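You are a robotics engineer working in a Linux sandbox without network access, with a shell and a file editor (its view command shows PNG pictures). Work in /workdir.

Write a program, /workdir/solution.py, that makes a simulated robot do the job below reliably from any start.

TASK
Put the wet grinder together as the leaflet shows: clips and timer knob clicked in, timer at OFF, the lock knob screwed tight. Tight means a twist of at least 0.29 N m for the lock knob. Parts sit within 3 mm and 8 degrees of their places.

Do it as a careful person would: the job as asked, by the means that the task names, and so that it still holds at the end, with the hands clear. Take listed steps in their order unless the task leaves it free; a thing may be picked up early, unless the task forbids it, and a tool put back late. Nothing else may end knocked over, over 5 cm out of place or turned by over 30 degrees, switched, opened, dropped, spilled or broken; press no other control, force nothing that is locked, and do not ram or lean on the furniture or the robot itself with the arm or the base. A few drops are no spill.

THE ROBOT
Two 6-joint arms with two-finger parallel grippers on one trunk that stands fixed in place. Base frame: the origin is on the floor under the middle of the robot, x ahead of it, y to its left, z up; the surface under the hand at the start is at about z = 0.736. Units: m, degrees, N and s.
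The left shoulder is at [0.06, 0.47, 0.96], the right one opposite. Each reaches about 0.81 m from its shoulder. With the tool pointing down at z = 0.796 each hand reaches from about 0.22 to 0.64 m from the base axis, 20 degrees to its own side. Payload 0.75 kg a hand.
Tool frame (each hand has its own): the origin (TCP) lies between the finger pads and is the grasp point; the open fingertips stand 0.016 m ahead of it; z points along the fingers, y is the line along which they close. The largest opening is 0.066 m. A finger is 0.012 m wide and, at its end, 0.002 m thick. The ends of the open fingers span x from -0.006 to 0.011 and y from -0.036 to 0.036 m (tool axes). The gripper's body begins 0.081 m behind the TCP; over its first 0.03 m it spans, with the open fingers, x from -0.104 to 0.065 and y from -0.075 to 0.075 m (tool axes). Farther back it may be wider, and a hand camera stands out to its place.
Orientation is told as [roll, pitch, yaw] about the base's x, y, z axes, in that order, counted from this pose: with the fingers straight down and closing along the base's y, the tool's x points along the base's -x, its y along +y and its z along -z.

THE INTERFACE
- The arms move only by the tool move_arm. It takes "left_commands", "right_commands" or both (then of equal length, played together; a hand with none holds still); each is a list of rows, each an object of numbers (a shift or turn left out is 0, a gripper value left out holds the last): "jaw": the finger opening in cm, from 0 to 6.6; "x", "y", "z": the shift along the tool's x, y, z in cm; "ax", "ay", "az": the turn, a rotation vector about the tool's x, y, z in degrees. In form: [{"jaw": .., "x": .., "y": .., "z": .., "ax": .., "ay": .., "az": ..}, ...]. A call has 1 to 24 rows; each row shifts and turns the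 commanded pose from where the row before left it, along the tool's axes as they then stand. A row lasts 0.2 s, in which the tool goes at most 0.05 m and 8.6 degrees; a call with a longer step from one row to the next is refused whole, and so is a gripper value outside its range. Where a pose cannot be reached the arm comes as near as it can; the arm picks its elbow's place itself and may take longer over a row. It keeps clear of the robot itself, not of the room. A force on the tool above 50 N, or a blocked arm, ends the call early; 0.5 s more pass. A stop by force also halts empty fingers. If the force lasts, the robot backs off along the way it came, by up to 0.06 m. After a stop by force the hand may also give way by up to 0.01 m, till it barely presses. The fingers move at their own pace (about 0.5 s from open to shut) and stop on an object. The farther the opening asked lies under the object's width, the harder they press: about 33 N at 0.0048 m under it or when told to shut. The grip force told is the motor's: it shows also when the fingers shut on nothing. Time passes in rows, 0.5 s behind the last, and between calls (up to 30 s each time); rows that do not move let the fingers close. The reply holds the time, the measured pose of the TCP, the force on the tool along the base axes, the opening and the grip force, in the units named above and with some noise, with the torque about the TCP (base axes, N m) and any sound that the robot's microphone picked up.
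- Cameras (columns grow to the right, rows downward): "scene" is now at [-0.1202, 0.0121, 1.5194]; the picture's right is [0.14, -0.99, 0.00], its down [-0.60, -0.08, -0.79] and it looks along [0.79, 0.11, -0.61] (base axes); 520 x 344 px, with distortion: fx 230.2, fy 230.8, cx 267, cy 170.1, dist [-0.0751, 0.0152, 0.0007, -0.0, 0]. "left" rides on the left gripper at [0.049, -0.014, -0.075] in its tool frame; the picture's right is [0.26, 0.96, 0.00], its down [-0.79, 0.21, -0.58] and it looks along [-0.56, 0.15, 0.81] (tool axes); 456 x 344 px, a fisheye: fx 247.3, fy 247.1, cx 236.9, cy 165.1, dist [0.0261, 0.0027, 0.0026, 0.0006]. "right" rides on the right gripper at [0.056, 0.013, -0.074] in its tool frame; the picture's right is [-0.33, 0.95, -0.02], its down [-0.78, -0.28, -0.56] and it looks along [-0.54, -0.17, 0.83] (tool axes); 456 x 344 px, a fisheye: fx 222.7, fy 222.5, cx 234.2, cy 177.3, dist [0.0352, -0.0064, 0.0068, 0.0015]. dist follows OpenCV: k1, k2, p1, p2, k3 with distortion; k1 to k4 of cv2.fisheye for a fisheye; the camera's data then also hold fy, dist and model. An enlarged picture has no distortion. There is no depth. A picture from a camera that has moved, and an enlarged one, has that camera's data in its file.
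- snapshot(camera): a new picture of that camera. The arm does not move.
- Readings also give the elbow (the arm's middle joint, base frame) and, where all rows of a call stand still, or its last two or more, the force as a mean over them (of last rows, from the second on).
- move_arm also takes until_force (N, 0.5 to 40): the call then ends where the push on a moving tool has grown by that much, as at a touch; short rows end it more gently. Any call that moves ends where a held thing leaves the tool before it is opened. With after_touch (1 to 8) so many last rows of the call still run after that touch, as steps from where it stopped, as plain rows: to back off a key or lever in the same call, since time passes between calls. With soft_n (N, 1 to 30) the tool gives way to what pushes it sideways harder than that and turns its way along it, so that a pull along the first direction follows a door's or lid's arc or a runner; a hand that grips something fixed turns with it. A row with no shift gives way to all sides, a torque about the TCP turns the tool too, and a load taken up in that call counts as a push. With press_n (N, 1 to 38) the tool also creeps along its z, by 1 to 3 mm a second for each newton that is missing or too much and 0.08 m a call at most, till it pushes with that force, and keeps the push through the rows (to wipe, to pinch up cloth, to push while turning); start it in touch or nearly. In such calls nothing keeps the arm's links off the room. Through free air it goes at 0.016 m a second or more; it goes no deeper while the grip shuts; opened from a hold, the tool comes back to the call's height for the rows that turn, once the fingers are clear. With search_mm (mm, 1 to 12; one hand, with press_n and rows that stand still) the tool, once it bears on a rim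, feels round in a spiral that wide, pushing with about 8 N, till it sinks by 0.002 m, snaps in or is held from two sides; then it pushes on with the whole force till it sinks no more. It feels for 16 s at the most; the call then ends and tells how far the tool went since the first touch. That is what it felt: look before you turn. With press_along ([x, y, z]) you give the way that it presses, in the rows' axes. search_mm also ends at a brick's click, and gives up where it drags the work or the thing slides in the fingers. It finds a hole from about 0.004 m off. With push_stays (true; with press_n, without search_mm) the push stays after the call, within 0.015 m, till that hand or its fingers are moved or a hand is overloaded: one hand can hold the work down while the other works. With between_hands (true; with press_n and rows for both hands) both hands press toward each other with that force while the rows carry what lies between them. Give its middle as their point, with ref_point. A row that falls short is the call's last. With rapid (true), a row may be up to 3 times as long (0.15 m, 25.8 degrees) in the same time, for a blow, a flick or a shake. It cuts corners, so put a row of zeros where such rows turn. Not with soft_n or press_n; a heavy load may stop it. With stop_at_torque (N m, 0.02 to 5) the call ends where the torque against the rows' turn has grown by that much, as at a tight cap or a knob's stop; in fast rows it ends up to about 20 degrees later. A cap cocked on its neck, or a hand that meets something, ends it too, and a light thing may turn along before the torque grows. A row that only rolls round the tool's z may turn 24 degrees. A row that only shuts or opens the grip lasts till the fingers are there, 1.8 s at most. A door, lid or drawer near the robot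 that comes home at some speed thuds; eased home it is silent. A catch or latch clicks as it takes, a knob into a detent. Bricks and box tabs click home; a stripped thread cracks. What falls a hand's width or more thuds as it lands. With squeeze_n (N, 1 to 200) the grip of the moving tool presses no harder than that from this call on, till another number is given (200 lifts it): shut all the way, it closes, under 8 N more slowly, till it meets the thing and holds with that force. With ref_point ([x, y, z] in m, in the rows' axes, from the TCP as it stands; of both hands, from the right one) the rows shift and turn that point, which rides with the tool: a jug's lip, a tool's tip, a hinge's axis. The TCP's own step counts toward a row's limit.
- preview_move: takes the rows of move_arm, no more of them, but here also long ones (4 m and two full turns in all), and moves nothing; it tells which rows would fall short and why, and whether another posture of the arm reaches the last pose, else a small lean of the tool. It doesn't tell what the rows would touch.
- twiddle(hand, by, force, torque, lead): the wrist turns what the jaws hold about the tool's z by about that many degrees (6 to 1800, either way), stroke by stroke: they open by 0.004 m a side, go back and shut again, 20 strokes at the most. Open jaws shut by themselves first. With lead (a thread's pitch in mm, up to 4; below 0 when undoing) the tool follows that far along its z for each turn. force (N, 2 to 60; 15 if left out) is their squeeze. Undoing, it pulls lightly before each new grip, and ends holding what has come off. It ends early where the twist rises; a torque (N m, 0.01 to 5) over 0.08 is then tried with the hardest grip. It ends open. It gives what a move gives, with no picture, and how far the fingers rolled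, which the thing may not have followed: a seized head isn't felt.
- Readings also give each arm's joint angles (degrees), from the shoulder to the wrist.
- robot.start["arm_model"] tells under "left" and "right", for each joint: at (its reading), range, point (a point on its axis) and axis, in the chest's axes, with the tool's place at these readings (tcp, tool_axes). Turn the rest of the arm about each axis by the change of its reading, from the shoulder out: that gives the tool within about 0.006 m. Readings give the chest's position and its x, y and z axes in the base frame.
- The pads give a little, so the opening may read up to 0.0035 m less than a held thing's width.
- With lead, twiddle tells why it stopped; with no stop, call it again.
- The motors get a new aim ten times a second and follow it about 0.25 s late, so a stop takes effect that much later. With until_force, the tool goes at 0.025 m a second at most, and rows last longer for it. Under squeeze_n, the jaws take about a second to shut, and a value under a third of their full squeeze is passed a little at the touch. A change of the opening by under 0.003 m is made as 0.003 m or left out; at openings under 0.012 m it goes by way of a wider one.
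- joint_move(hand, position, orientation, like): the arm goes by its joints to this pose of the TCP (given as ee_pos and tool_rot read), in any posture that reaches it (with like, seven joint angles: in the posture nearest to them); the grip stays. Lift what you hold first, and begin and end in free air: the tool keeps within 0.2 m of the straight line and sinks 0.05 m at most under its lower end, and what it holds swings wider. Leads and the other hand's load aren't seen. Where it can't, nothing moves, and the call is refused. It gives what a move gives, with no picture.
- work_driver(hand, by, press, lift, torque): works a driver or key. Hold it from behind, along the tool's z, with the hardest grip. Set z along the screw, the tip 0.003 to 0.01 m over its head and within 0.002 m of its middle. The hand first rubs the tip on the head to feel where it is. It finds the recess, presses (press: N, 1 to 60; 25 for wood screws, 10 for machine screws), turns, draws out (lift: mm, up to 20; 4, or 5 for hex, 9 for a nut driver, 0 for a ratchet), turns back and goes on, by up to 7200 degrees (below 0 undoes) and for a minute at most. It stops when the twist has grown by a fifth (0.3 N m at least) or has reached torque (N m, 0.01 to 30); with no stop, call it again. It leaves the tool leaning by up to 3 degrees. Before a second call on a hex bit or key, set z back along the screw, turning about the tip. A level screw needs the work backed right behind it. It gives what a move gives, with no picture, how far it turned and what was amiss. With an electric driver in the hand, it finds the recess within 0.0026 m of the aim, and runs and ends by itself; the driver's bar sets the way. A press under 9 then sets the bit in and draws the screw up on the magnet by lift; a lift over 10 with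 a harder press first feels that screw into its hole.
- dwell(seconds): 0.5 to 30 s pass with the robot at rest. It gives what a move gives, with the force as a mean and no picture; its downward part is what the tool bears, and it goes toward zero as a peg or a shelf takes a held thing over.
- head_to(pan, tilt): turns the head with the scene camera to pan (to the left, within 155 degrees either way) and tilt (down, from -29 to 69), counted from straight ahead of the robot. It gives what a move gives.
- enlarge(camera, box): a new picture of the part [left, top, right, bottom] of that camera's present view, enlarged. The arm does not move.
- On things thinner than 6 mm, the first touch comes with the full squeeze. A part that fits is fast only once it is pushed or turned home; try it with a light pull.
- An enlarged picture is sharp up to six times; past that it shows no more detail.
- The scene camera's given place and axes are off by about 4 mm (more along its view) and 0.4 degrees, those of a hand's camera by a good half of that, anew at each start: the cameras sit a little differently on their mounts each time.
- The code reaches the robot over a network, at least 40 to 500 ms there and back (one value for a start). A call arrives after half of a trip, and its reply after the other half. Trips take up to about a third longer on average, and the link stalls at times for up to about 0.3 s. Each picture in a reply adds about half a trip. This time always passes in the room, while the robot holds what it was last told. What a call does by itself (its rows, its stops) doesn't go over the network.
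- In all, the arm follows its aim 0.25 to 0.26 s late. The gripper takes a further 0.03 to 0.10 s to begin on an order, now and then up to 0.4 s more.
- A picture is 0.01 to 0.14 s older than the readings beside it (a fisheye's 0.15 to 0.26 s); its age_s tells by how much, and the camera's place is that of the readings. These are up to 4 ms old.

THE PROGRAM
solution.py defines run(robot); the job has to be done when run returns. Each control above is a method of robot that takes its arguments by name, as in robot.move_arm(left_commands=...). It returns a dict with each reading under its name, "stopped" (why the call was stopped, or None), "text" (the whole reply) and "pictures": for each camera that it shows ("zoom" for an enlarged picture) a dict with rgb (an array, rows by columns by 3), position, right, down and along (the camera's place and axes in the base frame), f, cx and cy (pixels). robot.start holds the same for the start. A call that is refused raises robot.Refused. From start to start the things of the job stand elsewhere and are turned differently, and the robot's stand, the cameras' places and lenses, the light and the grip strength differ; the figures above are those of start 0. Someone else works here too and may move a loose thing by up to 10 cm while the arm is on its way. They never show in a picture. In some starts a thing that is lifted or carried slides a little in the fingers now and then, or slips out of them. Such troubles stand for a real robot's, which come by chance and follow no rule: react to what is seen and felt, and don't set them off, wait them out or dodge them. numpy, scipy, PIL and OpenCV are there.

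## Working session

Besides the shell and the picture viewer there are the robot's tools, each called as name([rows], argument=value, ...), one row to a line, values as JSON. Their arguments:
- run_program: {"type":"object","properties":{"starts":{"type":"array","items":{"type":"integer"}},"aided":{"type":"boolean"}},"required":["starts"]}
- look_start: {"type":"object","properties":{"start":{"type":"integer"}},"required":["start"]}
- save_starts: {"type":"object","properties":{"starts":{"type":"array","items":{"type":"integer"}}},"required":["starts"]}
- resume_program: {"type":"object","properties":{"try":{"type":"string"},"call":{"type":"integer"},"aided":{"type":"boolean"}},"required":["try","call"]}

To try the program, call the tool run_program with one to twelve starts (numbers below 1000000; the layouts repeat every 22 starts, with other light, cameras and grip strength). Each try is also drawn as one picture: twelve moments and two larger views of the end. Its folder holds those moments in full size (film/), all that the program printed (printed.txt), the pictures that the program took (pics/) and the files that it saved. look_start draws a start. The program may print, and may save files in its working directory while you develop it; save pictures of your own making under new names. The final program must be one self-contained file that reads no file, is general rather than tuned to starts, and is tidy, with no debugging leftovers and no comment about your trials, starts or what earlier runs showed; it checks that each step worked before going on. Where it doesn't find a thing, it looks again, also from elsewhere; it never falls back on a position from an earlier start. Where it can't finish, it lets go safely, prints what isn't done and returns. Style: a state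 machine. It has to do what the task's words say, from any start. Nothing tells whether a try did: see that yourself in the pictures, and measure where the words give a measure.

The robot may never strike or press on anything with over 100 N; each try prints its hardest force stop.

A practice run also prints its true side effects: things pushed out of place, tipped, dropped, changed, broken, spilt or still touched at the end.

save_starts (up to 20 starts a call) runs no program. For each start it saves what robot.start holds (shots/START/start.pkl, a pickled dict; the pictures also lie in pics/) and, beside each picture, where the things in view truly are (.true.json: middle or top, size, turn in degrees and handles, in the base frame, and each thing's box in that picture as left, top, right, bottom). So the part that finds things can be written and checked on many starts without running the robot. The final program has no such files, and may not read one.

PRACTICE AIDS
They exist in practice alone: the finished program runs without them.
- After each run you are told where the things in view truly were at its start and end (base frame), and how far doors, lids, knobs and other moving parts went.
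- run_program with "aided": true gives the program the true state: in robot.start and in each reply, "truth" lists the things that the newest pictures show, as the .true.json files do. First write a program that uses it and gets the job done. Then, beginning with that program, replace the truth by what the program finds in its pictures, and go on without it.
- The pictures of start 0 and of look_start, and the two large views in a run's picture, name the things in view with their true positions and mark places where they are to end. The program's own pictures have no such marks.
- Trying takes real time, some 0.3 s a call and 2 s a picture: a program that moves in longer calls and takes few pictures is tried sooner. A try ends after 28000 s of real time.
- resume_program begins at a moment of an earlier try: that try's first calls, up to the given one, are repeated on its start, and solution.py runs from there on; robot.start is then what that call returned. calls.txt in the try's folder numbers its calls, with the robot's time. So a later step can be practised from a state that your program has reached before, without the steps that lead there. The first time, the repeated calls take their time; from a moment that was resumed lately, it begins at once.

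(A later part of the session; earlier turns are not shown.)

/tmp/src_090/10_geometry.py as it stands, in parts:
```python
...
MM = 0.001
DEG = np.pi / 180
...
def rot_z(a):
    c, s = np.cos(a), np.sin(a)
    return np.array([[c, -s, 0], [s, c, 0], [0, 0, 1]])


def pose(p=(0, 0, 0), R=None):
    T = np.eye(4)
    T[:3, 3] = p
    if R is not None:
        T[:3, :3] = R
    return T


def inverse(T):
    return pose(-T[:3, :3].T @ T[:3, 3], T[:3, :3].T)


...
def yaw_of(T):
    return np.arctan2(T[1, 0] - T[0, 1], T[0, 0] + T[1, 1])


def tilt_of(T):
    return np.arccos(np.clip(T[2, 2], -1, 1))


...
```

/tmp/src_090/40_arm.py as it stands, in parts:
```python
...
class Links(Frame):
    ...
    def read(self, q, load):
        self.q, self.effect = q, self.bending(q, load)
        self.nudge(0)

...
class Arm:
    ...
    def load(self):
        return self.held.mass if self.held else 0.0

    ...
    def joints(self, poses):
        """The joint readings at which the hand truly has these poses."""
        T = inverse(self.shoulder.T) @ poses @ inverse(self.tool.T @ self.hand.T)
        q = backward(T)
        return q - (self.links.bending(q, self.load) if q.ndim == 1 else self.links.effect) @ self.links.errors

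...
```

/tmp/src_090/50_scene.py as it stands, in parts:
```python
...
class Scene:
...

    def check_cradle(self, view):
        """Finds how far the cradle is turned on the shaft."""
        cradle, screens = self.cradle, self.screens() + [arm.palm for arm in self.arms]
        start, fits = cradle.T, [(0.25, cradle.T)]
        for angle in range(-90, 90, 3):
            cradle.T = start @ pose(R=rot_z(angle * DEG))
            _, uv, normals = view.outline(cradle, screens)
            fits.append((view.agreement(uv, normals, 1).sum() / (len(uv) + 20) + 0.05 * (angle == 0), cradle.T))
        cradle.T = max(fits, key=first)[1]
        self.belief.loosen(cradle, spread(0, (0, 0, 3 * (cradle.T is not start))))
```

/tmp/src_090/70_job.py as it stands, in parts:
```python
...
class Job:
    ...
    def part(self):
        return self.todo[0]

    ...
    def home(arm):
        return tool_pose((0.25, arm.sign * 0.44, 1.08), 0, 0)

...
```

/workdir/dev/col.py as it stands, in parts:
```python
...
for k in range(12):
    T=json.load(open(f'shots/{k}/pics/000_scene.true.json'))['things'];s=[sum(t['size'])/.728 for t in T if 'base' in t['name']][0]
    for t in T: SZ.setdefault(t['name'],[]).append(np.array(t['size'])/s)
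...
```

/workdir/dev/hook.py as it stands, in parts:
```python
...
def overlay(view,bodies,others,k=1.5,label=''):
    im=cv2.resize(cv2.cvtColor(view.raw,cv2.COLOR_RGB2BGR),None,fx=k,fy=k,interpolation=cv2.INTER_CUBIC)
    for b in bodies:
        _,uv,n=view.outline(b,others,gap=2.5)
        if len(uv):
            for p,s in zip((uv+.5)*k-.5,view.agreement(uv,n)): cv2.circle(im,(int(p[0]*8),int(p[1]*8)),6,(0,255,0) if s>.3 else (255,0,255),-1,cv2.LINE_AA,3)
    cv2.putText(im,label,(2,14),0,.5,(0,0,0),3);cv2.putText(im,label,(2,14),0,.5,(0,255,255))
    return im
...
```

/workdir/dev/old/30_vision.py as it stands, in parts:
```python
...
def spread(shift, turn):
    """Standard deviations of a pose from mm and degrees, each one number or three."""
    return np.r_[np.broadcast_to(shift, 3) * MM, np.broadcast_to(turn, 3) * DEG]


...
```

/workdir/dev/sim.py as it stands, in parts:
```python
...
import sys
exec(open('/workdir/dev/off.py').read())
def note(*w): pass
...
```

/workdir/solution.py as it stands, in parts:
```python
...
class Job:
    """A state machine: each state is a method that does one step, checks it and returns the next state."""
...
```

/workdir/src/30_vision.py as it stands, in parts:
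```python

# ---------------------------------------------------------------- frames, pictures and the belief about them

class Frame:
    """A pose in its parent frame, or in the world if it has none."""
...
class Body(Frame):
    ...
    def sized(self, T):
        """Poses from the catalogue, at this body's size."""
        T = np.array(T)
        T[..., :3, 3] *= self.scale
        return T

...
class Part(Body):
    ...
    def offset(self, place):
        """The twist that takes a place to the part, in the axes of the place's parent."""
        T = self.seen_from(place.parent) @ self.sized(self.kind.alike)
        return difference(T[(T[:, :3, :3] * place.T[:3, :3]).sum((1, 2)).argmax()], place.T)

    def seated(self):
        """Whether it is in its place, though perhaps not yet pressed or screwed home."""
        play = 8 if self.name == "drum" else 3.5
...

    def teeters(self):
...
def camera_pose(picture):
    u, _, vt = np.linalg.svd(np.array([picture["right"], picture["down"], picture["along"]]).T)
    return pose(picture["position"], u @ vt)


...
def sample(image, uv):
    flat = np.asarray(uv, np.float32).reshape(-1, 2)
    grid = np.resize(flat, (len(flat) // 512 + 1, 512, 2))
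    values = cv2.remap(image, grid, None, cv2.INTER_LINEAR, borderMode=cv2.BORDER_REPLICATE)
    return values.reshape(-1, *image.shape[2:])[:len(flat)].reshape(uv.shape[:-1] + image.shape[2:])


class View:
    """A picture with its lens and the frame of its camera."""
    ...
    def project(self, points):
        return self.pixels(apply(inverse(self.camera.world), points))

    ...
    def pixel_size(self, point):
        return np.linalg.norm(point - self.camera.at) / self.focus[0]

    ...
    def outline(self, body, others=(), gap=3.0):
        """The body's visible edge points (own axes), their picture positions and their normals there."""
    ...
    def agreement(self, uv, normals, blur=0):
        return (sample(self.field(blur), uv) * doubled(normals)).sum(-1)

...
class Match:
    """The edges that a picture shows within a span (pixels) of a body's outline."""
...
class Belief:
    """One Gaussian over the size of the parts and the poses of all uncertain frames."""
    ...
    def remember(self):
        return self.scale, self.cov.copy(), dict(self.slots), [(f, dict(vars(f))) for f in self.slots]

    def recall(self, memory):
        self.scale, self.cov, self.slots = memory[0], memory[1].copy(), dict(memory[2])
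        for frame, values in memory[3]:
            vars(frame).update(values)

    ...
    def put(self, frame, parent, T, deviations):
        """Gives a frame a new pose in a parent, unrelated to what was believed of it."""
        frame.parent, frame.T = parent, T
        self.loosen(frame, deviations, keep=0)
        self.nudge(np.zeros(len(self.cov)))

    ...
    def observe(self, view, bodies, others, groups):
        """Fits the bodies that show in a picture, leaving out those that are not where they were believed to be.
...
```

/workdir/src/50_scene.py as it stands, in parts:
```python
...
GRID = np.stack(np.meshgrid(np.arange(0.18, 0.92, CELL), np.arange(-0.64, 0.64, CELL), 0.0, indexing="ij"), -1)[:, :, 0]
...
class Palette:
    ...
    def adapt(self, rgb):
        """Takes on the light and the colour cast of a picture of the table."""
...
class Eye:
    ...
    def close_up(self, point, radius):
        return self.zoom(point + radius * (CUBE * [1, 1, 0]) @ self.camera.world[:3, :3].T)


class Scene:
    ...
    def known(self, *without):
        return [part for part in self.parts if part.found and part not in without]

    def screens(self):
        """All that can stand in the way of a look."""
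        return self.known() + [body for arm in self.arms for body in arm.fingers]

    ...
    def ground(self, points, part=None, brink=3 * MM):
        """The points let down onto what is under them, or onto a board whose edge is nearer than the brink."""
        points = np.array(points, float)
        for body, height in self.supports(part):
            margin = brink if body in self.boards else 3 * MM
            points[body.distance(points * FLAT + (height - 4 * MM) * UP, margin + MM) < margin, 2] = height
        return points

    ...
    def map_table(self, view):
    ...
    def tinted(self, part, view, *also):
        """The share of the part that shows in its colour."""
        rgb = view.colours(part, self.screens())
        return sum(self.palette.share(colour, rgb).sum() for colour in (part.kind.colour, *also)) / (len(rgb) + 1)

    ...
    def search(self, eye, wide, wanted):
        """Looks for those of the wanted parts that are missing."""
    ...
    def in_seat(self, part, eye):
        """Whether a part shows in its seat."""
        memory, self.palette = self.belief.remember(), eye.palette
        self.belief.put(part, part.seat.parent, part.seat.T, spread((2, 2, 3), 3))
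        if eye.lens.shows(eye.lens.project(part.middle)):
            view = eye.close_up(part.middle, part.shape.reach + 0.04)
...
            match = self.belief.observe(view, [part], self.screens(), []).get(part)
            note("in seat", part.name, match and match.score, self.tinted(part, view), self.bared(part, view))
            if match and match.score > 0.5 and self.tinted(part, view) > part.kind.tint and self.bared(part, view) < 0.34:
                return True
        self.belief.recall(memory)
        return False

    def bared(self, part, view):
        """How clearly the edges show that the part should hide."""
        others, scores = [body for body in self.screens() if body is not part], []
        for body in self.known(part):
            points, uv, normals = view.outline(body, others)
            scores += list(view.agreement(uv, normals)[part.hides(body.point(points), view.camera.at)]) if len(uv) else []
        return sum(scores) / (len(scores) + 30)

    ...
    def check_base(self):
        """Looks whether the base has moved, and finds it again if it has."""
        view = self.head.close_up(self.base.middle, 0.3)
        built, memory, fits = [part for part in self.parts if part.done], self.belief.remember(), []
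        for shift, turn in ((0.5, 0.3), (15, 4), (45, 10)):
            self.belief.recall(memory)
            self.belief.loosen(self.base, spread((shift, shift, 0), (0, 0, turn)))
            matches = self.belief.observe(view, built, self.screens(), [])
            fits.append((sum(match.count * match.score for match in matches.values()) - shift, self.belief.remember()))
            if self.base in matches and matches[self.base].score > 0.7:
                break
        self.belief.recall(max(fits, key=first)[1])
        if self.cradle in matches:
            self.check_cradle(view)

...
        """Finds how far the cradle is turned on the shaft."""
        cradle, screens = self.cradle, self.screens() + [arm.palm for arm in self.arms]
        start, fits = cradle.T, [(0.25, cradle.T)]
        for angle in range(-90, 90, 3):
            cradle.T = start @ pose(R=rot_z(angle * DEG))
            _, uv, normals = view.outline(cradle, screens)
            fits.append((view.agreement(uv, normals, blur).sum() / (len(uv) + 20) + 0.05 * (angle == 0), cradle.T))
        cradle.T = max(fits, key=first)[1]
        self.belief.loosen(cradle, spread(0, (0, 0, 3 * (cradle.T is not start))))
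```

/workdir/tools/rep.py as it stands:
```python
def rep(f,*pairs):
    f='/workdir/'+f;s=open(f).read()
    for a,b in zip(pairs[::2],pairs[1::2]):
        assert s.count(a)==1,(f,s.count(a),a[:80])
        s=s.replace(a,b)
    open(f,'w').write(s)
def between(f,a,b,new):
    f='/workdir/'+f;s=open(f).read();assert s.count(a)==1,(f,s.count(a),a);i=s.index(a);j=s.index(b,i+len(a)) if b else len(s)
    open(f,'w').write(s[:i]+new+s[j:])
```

View /tmp/m.png

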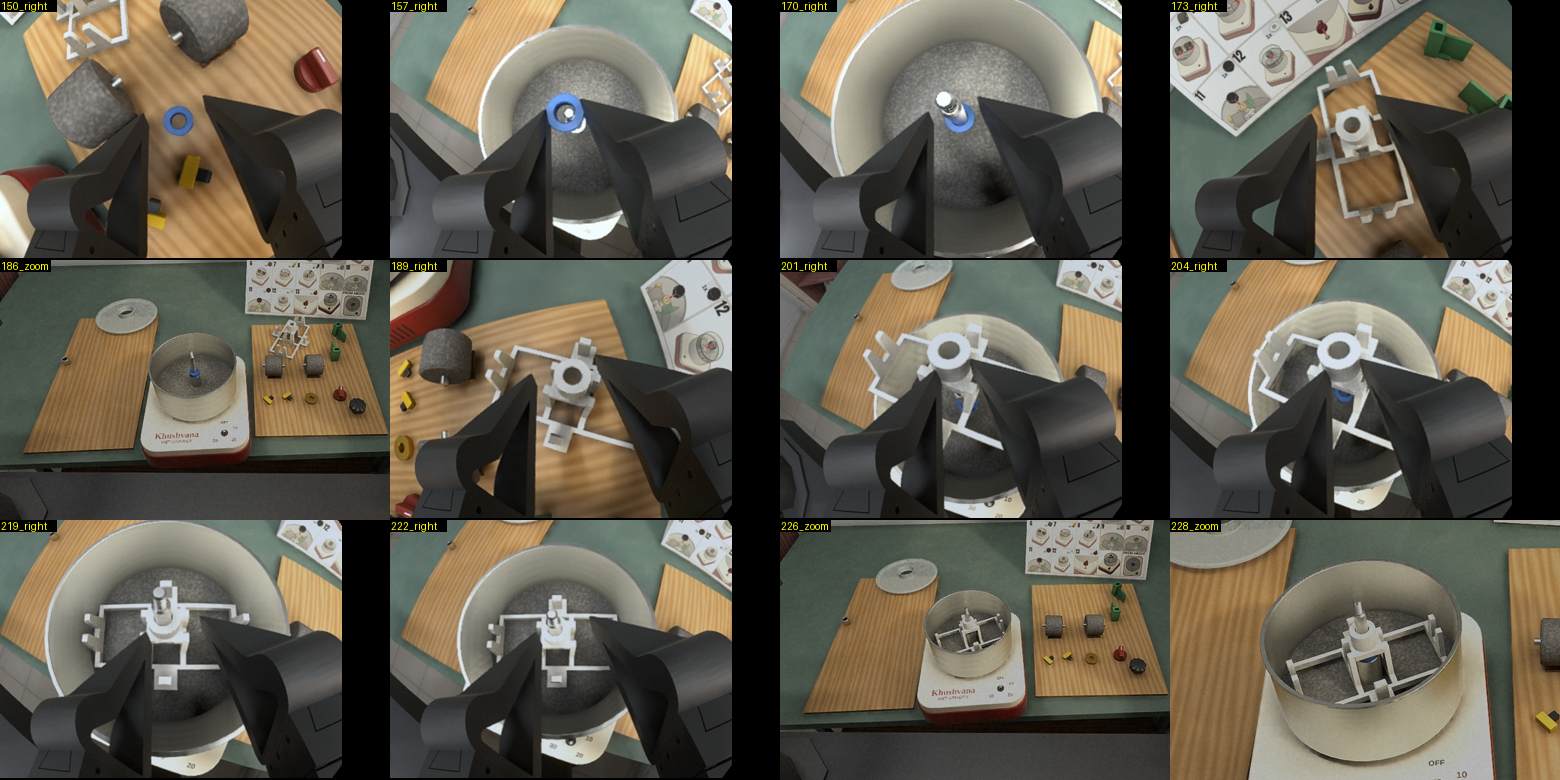

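```bash
cd /workdir && grep -n "def agreement" -A10 src/30_vision.py && grep -n "def outline" -A16 src/30_vision.py && grep -n "def field" -A8 src/30_vision.py; cp -r src /tmp/src_090 && PYTHONPATH=tools python - <<'E'
from rep import rep
rep('src/30_vision.py',
'''        play = 8 if self.name == "drum" else 3.5
        return bool(self.seat) and (np.abs(self.offset(self.seat)) < spread((play, play, max(play, self.kind.proud + 0.5)), 6)).all()
''','''        play = 8 if self.name == "drum" else 3.5
        turn = 180 if self.name == "cradle" else 6  # it spins freely and is set straight before the sleeve goes on
        limits = spread((play, play, max(play, self.kind.proud + 0.5)), (6, 6, turn))
        return bool(self.seat) and (np.abs(self.offset(self.seat)) < limits).all()
''')
rep('src/50_scene.py',
'''            view = eye.close_up(part.middle, part.shape.reach + 0.04)
''','''            view = eye.close_up(part.middle, part.shape.reach + 0.04)
            if part is self.cradle:
                self.check_cradle(view, 2)
''',
'def check_cradle(self, view):','def check_cradle(self, view, blur=1):',
'view.agreement(uv, normals, 1).sum() / (len(uv) + 20)','view.agreement(uv, normals, blur).sum() / (len(uv) + 20)')
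E
cat > /tmp/t257.py <<'E'
exec(open('/workdir/dev/off.py').read());Belief.observe=_ob
import types
d='/workdir/runs/090_start257/pics/'
def pic(n):
    p=json.load(open(d+n+'.json'));p['rgb']=np.array(Image.open(d+n+'.png').convert('RGB'));return p
start=pickle.load(open('/workdir/runs/089_start250/start.pkl','rb'));start['pictures']['scene']=pic('000_scene')
for name in sys.argv[1:]:
    J=Job(types.SimpleNamespace(start=start));S,B=J.scene,J.belief
    for a in J.arms: a.links.read(a.joints(J.home(a)),0)
    B.put(S.head.camera,None,camera_pose(pic('005_scene')),spread(5,.4))
    B.put(S.base,S.table,inverse(S.table.T)@pose((.399,.138,.742),rot_z(5*DEG)),spread(3,(.3,.3,1)));S.base.found=True
    for p in S.parts[1:5]:
        p.seat=Frame(p.sized(p.kind.seats)[0],S.base)
    for p in S.parts[1:4]:
        B.put(p,S.base,p.seat.T,spread(.5,.3));p.found=p.done=True
    for n in('186_zoom','226_zoom'): B.observe(View(pic(n),S.head.camera),S.known(),S.screens(),[])
    c=S.cradle;c.seat=Frame(c.sized(c.kind.seats)[0],S.base)
    wide=View(pic('227_zoom'),S.head.camera);S.palette.adapt(sample(wide.rgb,wide.project(S.ground(GRID[30:140,40:-40]))));S.map_table(wide)
    S.head.close_up=lambda *a:View(pic(name),S.head.camera);S.on_ground=lambda *a:False
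    c.lost_at_seat=True;S.search(S.head,wide,[c])
    print(name,B.scale,c.scale,c.found,c.seated(),(c.offset(c.seat)/spread(1,1)).round(1))
E
python - <<'E'
import sys;sys.argv=['x','228_zoom'];exec(open('/tmp/t257.py').read())
E
```

```text
221:    def agreement(self, uv, normals, blur=0):
222-        return (sample(self.field(blur), uv) * doubled(normals)).sum(-1)
223-
224-    def best_shift(self, uv, normals, span, blur):
225-        """The shift in pixels at which an outline fits best, and its score there."""
226-        corner = np.floor(uv.min(0)).astype(int)
227-        cell = np.round(uv - corner).astype(int)
228-        w, h = cell.max(0) + 1
229-        stamp = np.zeros((h, w, 2), np.float32)
230-        np.add.at(stamp, (cell[:, 1], cell[:, 0]), doubled(normals) / (len(uv) + 10))
231-        move = np.float32([[1, 0, span - corner[0]], [0, 1, span - corner[1]]])
194:    def outline(self, body, others=(), gap=3.0):
195-        """The body's visible edge points (own axes), their picture positions and their normals there."""
196-        every = max(1, round(gap * self.pixel_size(body.middle) / Shape.SPACING))
197-        points, along, lifted = body.shape.outline(body.local(self.camera.at), every)
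198-        keep = self.unhidden(body.point(lifted), [other for other in others if other is not body])
199-        points, along = points[keep], along[keep]
200-        uv = self.project(body.point(points))
201-        run = unit(self.project(body.point(points + 0.1 * MM * along)) - uv)
202-        return points, uv, run[:, ::-1] * [1, -1]
203-
204-    def colours(self, part, others):
205-        """The picture's colours at the points of a part that show."""
206-        points, eye = part.cloud() / part.scale, part.local(self.camera.at)
207-        points = part.point(points[~part.shape.hides(points + MM * unit(eye - points), eye)])
208-        return sample(self.rgb, self.project(points[self.unhidden(points, [other for other in others if other is not part])]))
209-
210-    def purity(self, part, others):
178:    def field(self, blur):
179-        """Edge directions as doubled angles, with a length near 1 on clear edges."""
180-        if blur not in self.fields:
181-            gx, gy = (cv2.Scharr(self.tone, -1, *d) / 32 for d in ((1, 0), (0, 1)))
182-            xx, yy, xy = (gx * gx).sum(2), (gy * gy).sum(2), (gx * gy).sum(2)
183-            field = np.dstack([xx - yy, 2 * xy]) / (xx + yy + 0.04 ** 2)[..., None]
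184-            self.fields[blur] = cv2.GaussianBlur(field, (0, 0), blur) if blur else field
185-        return self.fields[blur]
186-
in seat cradle 0.20032753759672522 0.5761391830795611 -0.06365351694086745
228_zoom 1.0169016328754241 1.0169016328754241 False True [ 0.  0.  0.  0. -0.  0.]
```

```bash
cd /workdir && python - <<'E'
import sys;sys.argv=['x','228_zoom'];exec(open('/tmp/t257.py').read())
for nm in('228_zoom','226_zoom'):
  v=View(pic(nm),S.head.camera);B.put(c,S.base,c.seat.T,spread((2,2,3),3));print(nm,v.pixel_size(c.middle)/MM)
  for blur in(1,2):
    r=[]
    for a in range(-90,90,3):
        c.T=c.seat.T@pose(R=rot_z(a*DEG));_,uv,n=v.outline(c,S.screens());r.append((round(float(v.agreement(uv,n,blur).sum()/(len(uv)+20)),2),a))
    print(blur,sorted(r)[::-1][:7])
v=View(pic('228_zoom'),S.head.camera)
for a in range(-90,90,10):
    m=B.remember();B.put(c,S.base,c.seat.T@pose(R=rot_z(a*DEG)),spread((2,2,3),3));x=B.observe(v,[c],S.screens(),[])[c];print(a,round(x.score,2),(c.offset(c.seat)/spread(1,1)).round(1),round(S.tinted(c,v),2),round(S.bared(c,v),2));B.recall(m)
E
```

```text
in seat cradle 0.20032753759672522 0.5761391830795611 -0.06365351694086745
228_zoom 1.0169016328754241 1.0169016328754241 False True [ 0.  0.  0.  0. -0.  0.]
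228_zoom 0.7583038379077325
1 [(0.1, 27), (0.1, 24), (0.09, 30), (0.09, 21), (0.09, 15), (0.08, 39), (0.08, 33)]
2 [(0.09, 27), (0.09, 24), (0.08, 39), (0.08, 36), (0.08, 33), (0.08, 30), (0.08, 21)]
226_zoom 1.7440988271877842
1 [(0.13, 24), (0.13, 21), (0.12, 36), (0.12, 33), (0.12, 30), (0.12, 27), (0.11, 39)]
2 [(0.12, 24), (0.11, 30), (0.11, 27), (0.11, 21), (0.1, 36), (0.1, 33), (0.09, 39)]
-90 0.03 [  0.   0.   0.  -0.  -0. -90.] 0.48 -0.05
-80 0.06 [  0.   0.   0.  -0.   0. -80.] 0.48 -0.05
-70 0.1 [  0.   0.   0.  -0.   0. -70.] 0.53 -0.04
-60 0.08 [  0.   0.   0.  -0.   0. -60.] 0.52 -0.08
-50 0.06 [  0.   0.   0.  -0.   0. -50.] 0.5 -0.12
-40 0.02 [  0.   0.   0.  -0.   0. -40.] 0.51 -0.13
-30 0.02 [  0.   0.   0.  -0.   0. -30.] 0.52 -0.1
-20 0.08 [  0.   0.   0.  -0.   0. -20.] 0.53 -0.07
-10 0.16 [  0.   0.   0.  -0.   0. -10.] 0.55 -0.06
0 0.2 [ 0.  0.  0.  0. -0.  0.] 0.58 -0.06
10 0.35 [ 2.5  6.8  5.6 -3.3  4.8 15. ] 0.68 -0.05
20 0.47 [ 2.7  8.   6.8 -2.2  3.1 19.1] 0.72 -0.04
30 0.23 [ 0.  0.  0.  0. -0. 30.] 0.56 -0.06
40 0.16 [ 0.  0.  0.  0. -0. 40.] 0.61 -0.07
50 0.16 [ 0.  0.  0.  0. -0. 50.] 0.55 -0.08
60 0.14 [ 0.  0.  0.  0. -0. 60.] 0.51 -0.14
70 0.03 [ 0.  0.  0.  0. -0. 70.] 0.48 -0.13
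80 0.04 [ 0.  0.  0.  0. -0. 80.] 0.5 -0.09
```

```bash
cd /workdir && python - <<'E'
import sys;sys.argv=['x','228_zoom'];exec(open('/tmp/t257.py').read())
ims=[]
for nm in('005_scene','186_zoom','226_zoom','227_zoom','228_zoom','229_zoom'):
    p=pic(nm);v=View(p,S.head.camera);print(nm,p['position'],p['along'],p['f'],p['cx'],p['cy'],[(b.name,round(Match(v,b,S.screens(),2).score,2)) for b in S.known()])
    if nm in('226_zoom','228_zoom'):
        B.put(c,S.base,c.seat.T@pose(R=rot_z(20*DEG)),spread((2,2,3),3));ims.append(cv2.resize(overlay(v,S.known()+[c],S.screens()),(780,516)))
print(S.base.at,yaw_of(S.base.world)/DEG,tilt_of(S.base.world)/DEG);cv2.imwrite('/tmp/m.png',np.hstack(ims))
E
```

```text
in seat cradle 0.20032753759672522 0.5761391830795611 -0.06365351694086745
228_zoom 1.0169016328754241 1.0169016328754241 False True [ 0.  0.  0.  0. -0.  0.]
005_scene [-0.1265, 0.0, 1.5054] [0.6825, -0.0002, -0.7309] 204.9 256.1 168.2 [('base', np.float64(0.33)), ('coupling', np.float64(0.0)), ('drum', np.float64(0.15)), ('collar', np.float64(0.0))]
186_zoom [-0.1265, -0.0001, 1.5054] [0.6825, -0.0002, -0.7309] 467.0 331.9 121.4 [('base', np.float64(0.76)), ('coupling', np.float64(0.0)), ('drum', np.float64(0.76)), ('collar', np.float64(0.59))]
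226_zoom [-0.1265, -0.0001, 1.5054] [0.6825, -0.0002, -0.7309] 467.0 332.1 121.4 [('base', np.float64(0.08)), ('coupling', np.float64(0.0)), ('drum', np.float64(0.24)), ('collar', np.float64(-0.03))]
227_zoom [-0.1265, 0.0, 1.5054] [0.6825, -0.0002, -0.7309] 305.3 259.7 143.4 [('base', np.float64(0.15)), ('coupling', np.float64(0.0)), ('drum', np.float64(0.25)), ('collar', np.float64(-0.0))]
228_zoom [-0.1265, 0.0, 1.5054] [0.6825, -0.0002, -0.7309] 1074.1 443.7 118.1 [('base', np.float64(0.04)), ('coupling', np.float64(0.0)), ('drum', np.float64(0.13)), ('collar', np.float64(-0.16))]
229_zoom [-0.1265, 0.0, 1.5054] [0.6825, -0.0002, -0.7309] 1088.0 533.2 -62.9 [('base', np.float64(0.07)), ('coupling', np.float64(0.0)), ('drum', np.float64(0.18)), ('collar', np.float64(-0.35))]
[0.397 0.136 0.743] 3.664492908758118 0.11204477415473524
```

View /tmp/m.png

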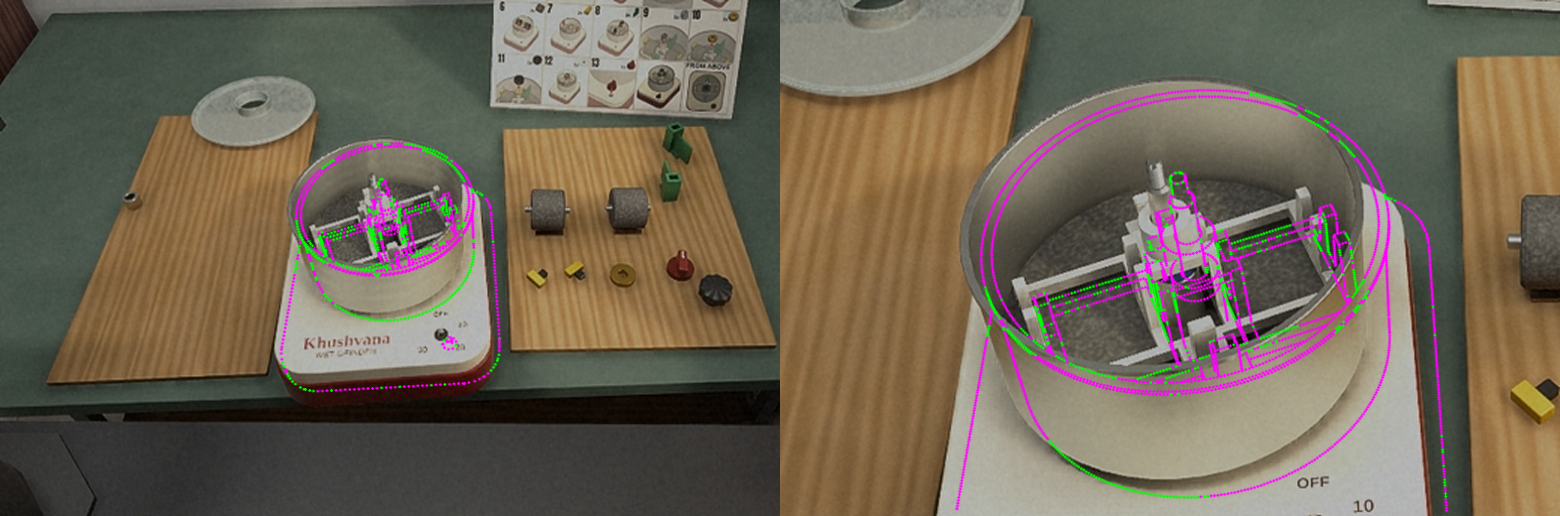

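```bash
cd /workdir && python - <<'E'
s=open('/tmp/t257.py').read()
s=s.replace("for n in('186_zoom','226_zoom'): B.observe(View(pic(n),S.head.camera),S.known(),S.screens(),[])","B.observe(View(pic('186_zoom'),S.head.camera),S.known(),S.screens(),[]);S.head.close_up=lambda *a:View(pic('226_zoom'),S.head.camera);S.check_base()")
open('/tmp/t257.py','w').write(s)
import sys;sys.argv=['x','228_zoom'];exec(s)
print(S.base.at)
v=View(pic('228_zoom'),S.head.camera)
for blur in(1,2):
    r=[]
    for a in range(-90,90,3):
        c.T=c.seat.T@pose(R=rot_z(a*DEG));_,uv,n=v.outline(c,S.screens());r.append((round(float(v.agreement(uv,n,blur).sum()/(len(uv)+20)),2),a))
    print(blur,sorted(r)[::-1][:7])
E
```

```text
in seat cradle 0.7717115425231243 0.7425370896858902 -0.013565506505122884
228_zoom 1.0157910235761445 1.0157910235761445 True True [ 1.1  0.3  1.4 -0.  -0.1 19.6]
[0.406 0.148 0.743]
1 [(0.48, 21), (0.46, 18), (0.36, 24), (0.36, 15), (0.27, 12), (0.25, 27), (0.2, 9)]
2 [(0.4, 21), (0.39, 18), (0.32, 24), (0.32, 15), (0.26, 12), (0.24, 27), (0.21, 9)]
```

```bash
cd /workdir && PYTHONPATH=tools python - <<'E'
from rep import rep
rep('src/50_scene.py','self.check_cradle(view, 2)','self.check_cradle(view)','def check_cradle(self, view, blur=1):','def check_cradle(self, view):','view.agreement(uv, normals, blur).sum() / (len(uv) + 20)','view.agreement(uv, normals, 1).sum() / (len(uv) + 20)')
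import sys;sys.argv=['x','228_zoom'];exec(open('/tmp/t257.py').read())
E
python tools/build.py && cp solution.py /tmp/tidy_091.py && diff /tmp/tidy_090.py solution.py; md5sum solution.py
```

```text
2803 lines, longest 135
579c579,581
<         return bool(self.seat) and (np.abs(self.offset(self.seat)) < spread((play, play, max(play, self.kind.proud + 0.5)), 6)).all()
---
>         turn = 180 if self.name == "cradle" else 6  # it spins freely and is set straight before the sleeve goes on
>         limits = spread((play, play, max(play, self.kind.proud + 0.5)), (6, 6, turn))
>         return bool(self.seat) and (np.abs(self.offset(self.seat)) < limits).all()
1527a1530,1531
>             if part is self.cradle:
>                 self.check_cradle(view)
51617b46b481f15938f7d99303ac4a86  solution.pyTraceback (most recent call last):
  File "<stdin>", line 3, in <module>
  File "<string>", line 1, in <module>
  File "<string>", line 2, in <module>
  File "/workdir/src/10_geometry.py", line 11, in <module>
    import cv2
ModuleNotFoundError: No module named 'cv2'
```

```bash
cd /workdir && md5sum solution.py && python - <<'E'
import sys;sys.argv=['x','228_zoom'];exec(open('/tmp/t257.py').read())
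E
```

```text
51617b46b481f15938f7d99303ac4a86  solution.py
in seat cradle 0.7717115425231243 0.7425370896858902 -0.013565506505122884
228_zoom 1.0157910235761445 1.0157910235761445 True True [ 1.1  0.3  1.4 -0.  -0.1 19.6]
```

run_program(starts=[259,260,261,262,263,264])

```text
start 259: the program ran to its end; ended at 1334 s after 656 calls; force stops 1, the hardest at 50 N; side effects: none; picture: runs/091_start259/film.png
truly, at the start (base frame, m): grinder motor base middle [0.476, 0.031, 0.846], turned -82.0 degrees; drive coupling middle [0.385, -0.209, 0.755], turned -7.0 degrees; grinder drum middle [0.383, 0.328, 0.794], turned -155.0 degrees; seal collar middle [0.387, -0.145, 0.754], turned 165.0 degrees; roller cradle middle [0.656, -0.254, 0.781], turned 152.0 degrees; roller stone middle [0.473, -0.154, 0.776], turned 58.0 degrees; batter wiper middle [0.663, -0.358, 0.77], turned 81.0 degrees; roller stone middle [0.543, -0.298, 0.777], turned -92.0 degrees; batter wiper middle [0.508, -0.351, 0.77], turned 48.0 degrees; pressure sleeve middle [0.558, 0.398, 0.76], turned 101.0 degrees; thrust washer middle [0.361, -0.324, 0.754], turned 85.0 degrees; drum cover middle [0.675, 0.312, 0.762], turned 62.0 degrees; axle clip middle [0.479, -0.212, 0.754], turned -53.0 degrees; axle clip middle [0.469, -0.281, 0.754], turned -151.0 degrees; lock knob middle [0.325, -0.36, 0.753], turned -45.0 degrees; timer knob middle [0.452, -0.318, 0.761], turned 86.0 degrees
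truly, at the end (base frame, m): grinder motor base middle [0.402, 0.014, 0.846], turned -83.0 degrees; grinder drum middle [0.422, 0.017, 0.875], turned 175.0 degrees; roller cradle middle [0.422, 0.017, 0.883], turned 97.0 degrees; roller stone middle [0.417, 0.062, 0.872], turned 97.0 degrees; batter wiper middle [0.483, 0.025, 0.88], turned -83.0 degrees; roller stone middle [0.427, -0.028, 0.872], turned -83.0 degrees; batter wiper middle [0.361, 0.01, 0.88], turned 97.0 degrees; pressure sleeve middle [0.422, 0.017, 0.924], turned 48.0 degrees; thrust washer middle [0.422, 0.017, 0.938], turned 59.0 degrees; drum cover middle [0.422, 0.017, 0.925], turned 12.0 degrees; axle clip middle [0.431, -0.054, 0.89], turned 97.0 degrees; axle clip middle [0.413, 0.089, 0.89], turned -82.0 degrees; lock knob middle [0.422, 0.017, 0.956], turned -113.0 degrees; timer knob middle [0.312, -0.06, 0.834], turned -82.0 degrees
The lock knob is tight, at about 0.43 N m.
the fingers did not get hold of the cover
The grinder is put together.

start 260: the program ran to its end; ended at 1134 s after 618 calls; force stops 2, the hardest at 50 N; side effects: none; picture: runs/091_start260/film.png
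truly, at the start (base frame, m): grinder motor base middle [0.554, -0.011, 0.86], turned -105.0 degrees; drive coupling middle [0.382, -0.214, 0.766], turned -161.0 degrees; grinder drum middle [0.476, 0.286, 0.806], turned -35.0 degrees; seal collar middle [0.316, -0.255, 0.755], turned -128.0 degrees; roller cradle middle [0.608, -0.27, 0.792], turned 73.0 degrees; roller stone middle [0.508, -0.219, 0.788], turned 86.0 degrees; batter wiper middle [0.642, -0.418, 0.781], turned -69.0 degrees; roller stone middle [0.501, -0.314, 0.788], turned 86.0 degrees; batter wiper middle [0.497, -0.401, 0.781], turned 47.0 degrees; thrust washer middle [0.37, -0.298, 0.764], turned -117.0 degrees; drum cover middle [0.759, 0.244, 0.773], turned -173.0 degrees; axle clip middle [0.444, -0.214, 0.772], turned 116.0 degrees; axle clip middle [0.446, -0.263, 0.772], turned 25.0 degrees; lock knob middle [0.284, -0.374, 0.764], turned 177.0 degrees; timer knob middle [0.411, -0.361, 0.772], turned 165.0 degrees; parts board middle [0.503, -0.309, 0.757], turned -94.0 degrees
truly, at the end (base frame, m): grinder motor base middle [0.425, -0.027, 0.86], turned -107.0 degrees; grinder drum middle [0.446, -0.033, 0.89], turned -98.0 degrees; seal collar middle [0.446, -0.033, 0.899], turned 90.0 degrees; roller cradle middle [0.446, -0.033, 0.899], turned 72.0 degrees; roller stone middle [0.46, 0.012, 0.887], turned 72.0 degrees; batter wiper middle [0.386, -0.014, 0.895], turned 72.0 degrees; roller stone middle [0.433, -0.078, 0.887], turned 72.0 degrees; batter wiper middle [0.507, -0.052, 0.895], turned -108.0 degrees; pressure sleeve middle [0.446, -0.033, 0.941], turned 31.0 degrees; thrust washer middle [0.446, -0.033, 0.955], turned -140.0 degrees; drum cover middle [0.446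, -0.034, 0.941], turned -147.0 degrees; axle clip middle [0.469, 0.038, 0.906], turned 69.0 degrees; axle clip middle [0.424, -0.104, 0.906], turned 72.0 degrees; lock knob middle [0.446, -0.033, 0.974], turned -42.0 degrees; timer knob middle [0.31, -0.06, 0.848], turned -107.0 degrees; parts board middle [0.5, -0.318, 0.757], turned -94.0 degrees
the left arm was stopped: stopped in row 10 (left hand): the arm was blocked; the commanded pose is now the measured one
the fingers did not get hold of the collar
the sleeve is not where it was
The lock knob is tight, at about 0.73 N m.
The grinder is put together.

start 261: the program ran to its end; ended at 955 s after 508 calls; force stops 1, the hardest at 50 N; side effects: none; picture: runs/091_start261/film.png
truly, at the start (base frame, m): grinder motor base middle [0.506, -0.103, 0.853], turned -87.0 degrees; drive coupling middle [0.364, -0.299, 0.758], turned 175.0 degrees; grinder drum middle [0.359, 0.182, 0.796], turned -161.0 degrees; seal collar middle [0.374, -0.379, 0.757], turned -159.0 degrees; roller cradle middle [0.634, -0.344, 0.785], turned -111.0 degrees; roller stone middle [0.516, -0.313, 0.781], turned 95.0 degrees; batter wiper middle [0.678, -0.485, 0.774], turned 170.0 degrees; roller stone middle [0.524, -0.407, 0.781], turned 98.0 degrees; batter wiper middle [0.547, -0.522, 0.774], turned 178.0 degrees; pressure sleeve middle [0.523, 0.247, 0.761], turned -136.0 degrees; thrust washer middle [0.39, -0.476, 0.756], turned 140.0 degrees; drum cover middle [0.699, 0.192, 0.764], turned 58.0 degrees; axle clip middle [0.436, -0.302, 0.757], turned 173.0 degrees; axle clip middle [0.421, -0.338, 0.757], turned -38.0 degrees; lock knob middle [0.405, -0.542, 0.766], turned -99.0 degrees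; timer knob middle [0.445, -0.475, 0.764], turned 1.0 degrees
truly, at the end (base frame, m): grinder motor base middle [0.356, -0.086, 0.853], turned -89.0 degrees; grinder drum middle [0.378, -0.085, 0.883], turned 157.0 degrees; roller cradle middle [0.378, -0.086, 0.891], turned -90.0 degrees; roller stone middle [0.378, -0.132, 0.88], turned -90.0 degrees; batter wiper middle [0.442, -0.085, 0.888], turned -89.0 degrees; roller stone middle [0.377, -0.039, 0.88], turned 90.0 degrees; batter wiper middle [0.314, -0.086, 0.888], turned 91.0 degrees; pressure sleeve middle [0.378, -0.085, 0.934], turned -128.0 degrees; thrust washer middle [0.378, -0.085, 0.948], turned -129.0 degrees; drum cover middle [0.378, -0.085, 0.935], turned 21.0 degrees; axle clip middle [0.379, -0.161, 0.899], turned 94.0 degrees; axle clip middle [0.377, -0.01, 0.899], turned -89.0 degrees; lock knob middle [0.378, -0.085, 0.967], turned 39.0 degrees; timer knob middle [0.256, -0.153, 0.84], turned -88.0 degrees; parts board middle [0.526, -0.411, 0.749], turned -85.0 degrees
the left arm was stopped: stopped in row 11 (left hand): the arm was blocked; the commanded pose is now the measured one
The lock knob is tight, at about 0.61 N m.
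The grinder is put together.

start 262: the program ran to its end; ended at 1258 s after 623 calls; force stops 1, the hardest at 50 N; side effects: none; picture: runs/091_start262/film.png
truly, at the start (base frame, m): grinder motor base middle [0.566, -0.02, 0.843], turned -78.0 degrees; drive coupling middle [0.417, -0.205, 0.753], turned -47.0 degrees; grinder drum middle [0.388, 0.289, 0.792], turned 112.0 degrees; seal collar middle [0.405, -0.272, 0.752], turned 162.0 degrees; roller cradle middle [0.689, -0.275, 0.778], turned -69.0 degrees; roller stone middle [0.573, -0.208, 0.774], turned 97.0 degrees; batter wiper middle [0.716, -0.414, 0.768], turned -175.0 degrees; roller stone middle [0.578, -0.325, 0.774], turned 92.0 degrees; batter wiper middle [0.612, -0.418, 0.768], turned -153.0 degrees; pressure sleeve middle [0.551, 0.395, 0.758], turned -71.0 degrees; thrust washer middle [0.447, -0.341, 0.752], turned -125.0 degrees; drum cover middle [0.749, 0.274, 0.761], turned -33.0 degrees; axle clip middle [0.501, -0.235, 0.752], turned -176.0 degrees; axle clip middle [0.488, -0.307, 0.759], turned 91.0 degrees; lock knob middle [0.415, -0.433, 0.761], turned -52.0 degrees; timer knob middle [0.508, -0.365, 0.759], turned -103.0 degrees
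truly, at the end (base frame, m): grinder motor base middle [0.436, -0.009, 0.843], turned -73.0 degrees; grinder drum middle [0.456, -0.003, 0.872], turned 129.0 degrees; roller cradle middle [0.456, -0.003, 0.88], turned -75.0 degrees; roller stone middle [0.467, -0.046, 0.868], turned 106.0 degrees; batter wiper middle [0.514, 0.012, 0.877], turned -75.0 degrees; roller stone middle [0.444, 0.039, 0.868], turned 105.0 degrees; batter wiper middle [0.397, -0.019, 0.877], turned 105.0 degrees; pressure sleeve middle [0.456, -0.003, 0.92], turned -145.0 degrees; thrust washer middle [0.456, -0.003, 0.933], turned -47.0 degrees; drum cover middle [0.456, -0.004, 0.92], turned -15.0 degrees; axle clip middle [0.438, 0.066, 0.886], turned -75.0 degrees; axle clip middle [0.474, -0.072, 0.886], turned 105.0 degrees; lock knob middle [0.456, -0.003, 0.951], turned -27.0 degrees; timer knob middle [0.362, -0.097, 0.831], turned -71.0 degrees
The lock knob is tight, at about 0.41 N m.
the left arm was stopped: stopped in row 10 (left hand): the held thing left the tool; the commanded pose is now the measured one
the cover has slipped out of the fingers
the timer knob does not go into its place
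The grinder is put together.

start 263: the simulator could not run this start; take another

start 264: the program ran to its end; ended at 1153 s after 580 calls; force stops 0; side effects: none; picture: runs/091_start264/film.png
truly, at the start (base frame, m): grinder motor base middle [0.596, 0.03, 0.845], turned -89.0 degrees; drive coupling middle [0.418, -0.153, 0.751], turned 49.0 degrees; grinder drum middle [0.5, 0.331, 0.791], turned 11.0 degrees; seal collar middle [0.384, -0.247, 0.75], turned -4.0 degrees; roller cradle middle [0.687, -0.236, 0.778], turned 76.0 degrees; roller stone middle [0.563, -0.152, 0.774], turned -42.0 degrees; batter wiper middle [0.704, -0.355, 0.767], turned 80.0 degrees; roller stone middle [0.557, -0.284, 0.773], turned 85.0 degrees; batter wiper middle [0.514, -0.353, 0.767], turned 113.0 degrees; thrust washer middle [0.4, -0.288, 0.75], turned -83.0 degrees; drum cover middle [0.767, 0.286, 0.759], turned -15.0 degrees; axle clip middle [0.44, -0.21, 0.75], turned 93.0 degrees; axle clip middle [0.478, -0.256, 0.75], turned -153.0 degrees; lock knob middle [0.419, -0.365, 0.76], turned -104.0 degrees; timer knob middle [0.45, -0.307, 0.758], turned 152.0 degrees; parts board middle [0.558, -0.279, 0.743], turned -93.0 degrees
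truly, at the end (base frame, m): grinder motor base middle [0.415, 0.001, 0.845], turned -93.0 degrees; grinder drum middle [0.435, 0.0, 0.875], turned 5.0 degrees; seal collar middle [0.436, 0.0, 0.883], turned -135.0 degrees; roller cradle middle [0.436, 0.001, 0.883], turned 86.0 degrees; roller stone middle [0.433, -0.044, 0.872], turned 86.0 degrees; batter wiper middle [0.498, -0.003, 0.88], turned -94.0 degrees; roller stone middle [0.439, 0.047, 0.871], turned 87.0 degrees; batter wiper middle [0.373, 0.005, 0.88], turned 86.0 degrees; pressure sleeve middle [0.436, 0.0, 0.925], turned -174.0 degrees; thrust washer middle [0.436, 0.001, 0.939], turned -155.0 degrees; drum cover middle [0.436, 0.001, 0.925], turned 5.0 degrees; axle clip middle [0.431, -0.073, 0.89], turned 86.0 degrees; axle clip middle [0.44, 0.074, 0.89], turned -94.0 degrees; lock knob middle [0.436, 0.0, 0.957], turned -32.0 degrees; timer knob middle [0.312, -0.058, 0.833], turned -92.0 degrees
The lock knob is tight, at about 0.52 N m.
The grinder is put together.
```

```bash
cd /workdir && md5sum solution.py
```

```text
51617b46b481f15938f7d99303ac4a86  solution.py
```

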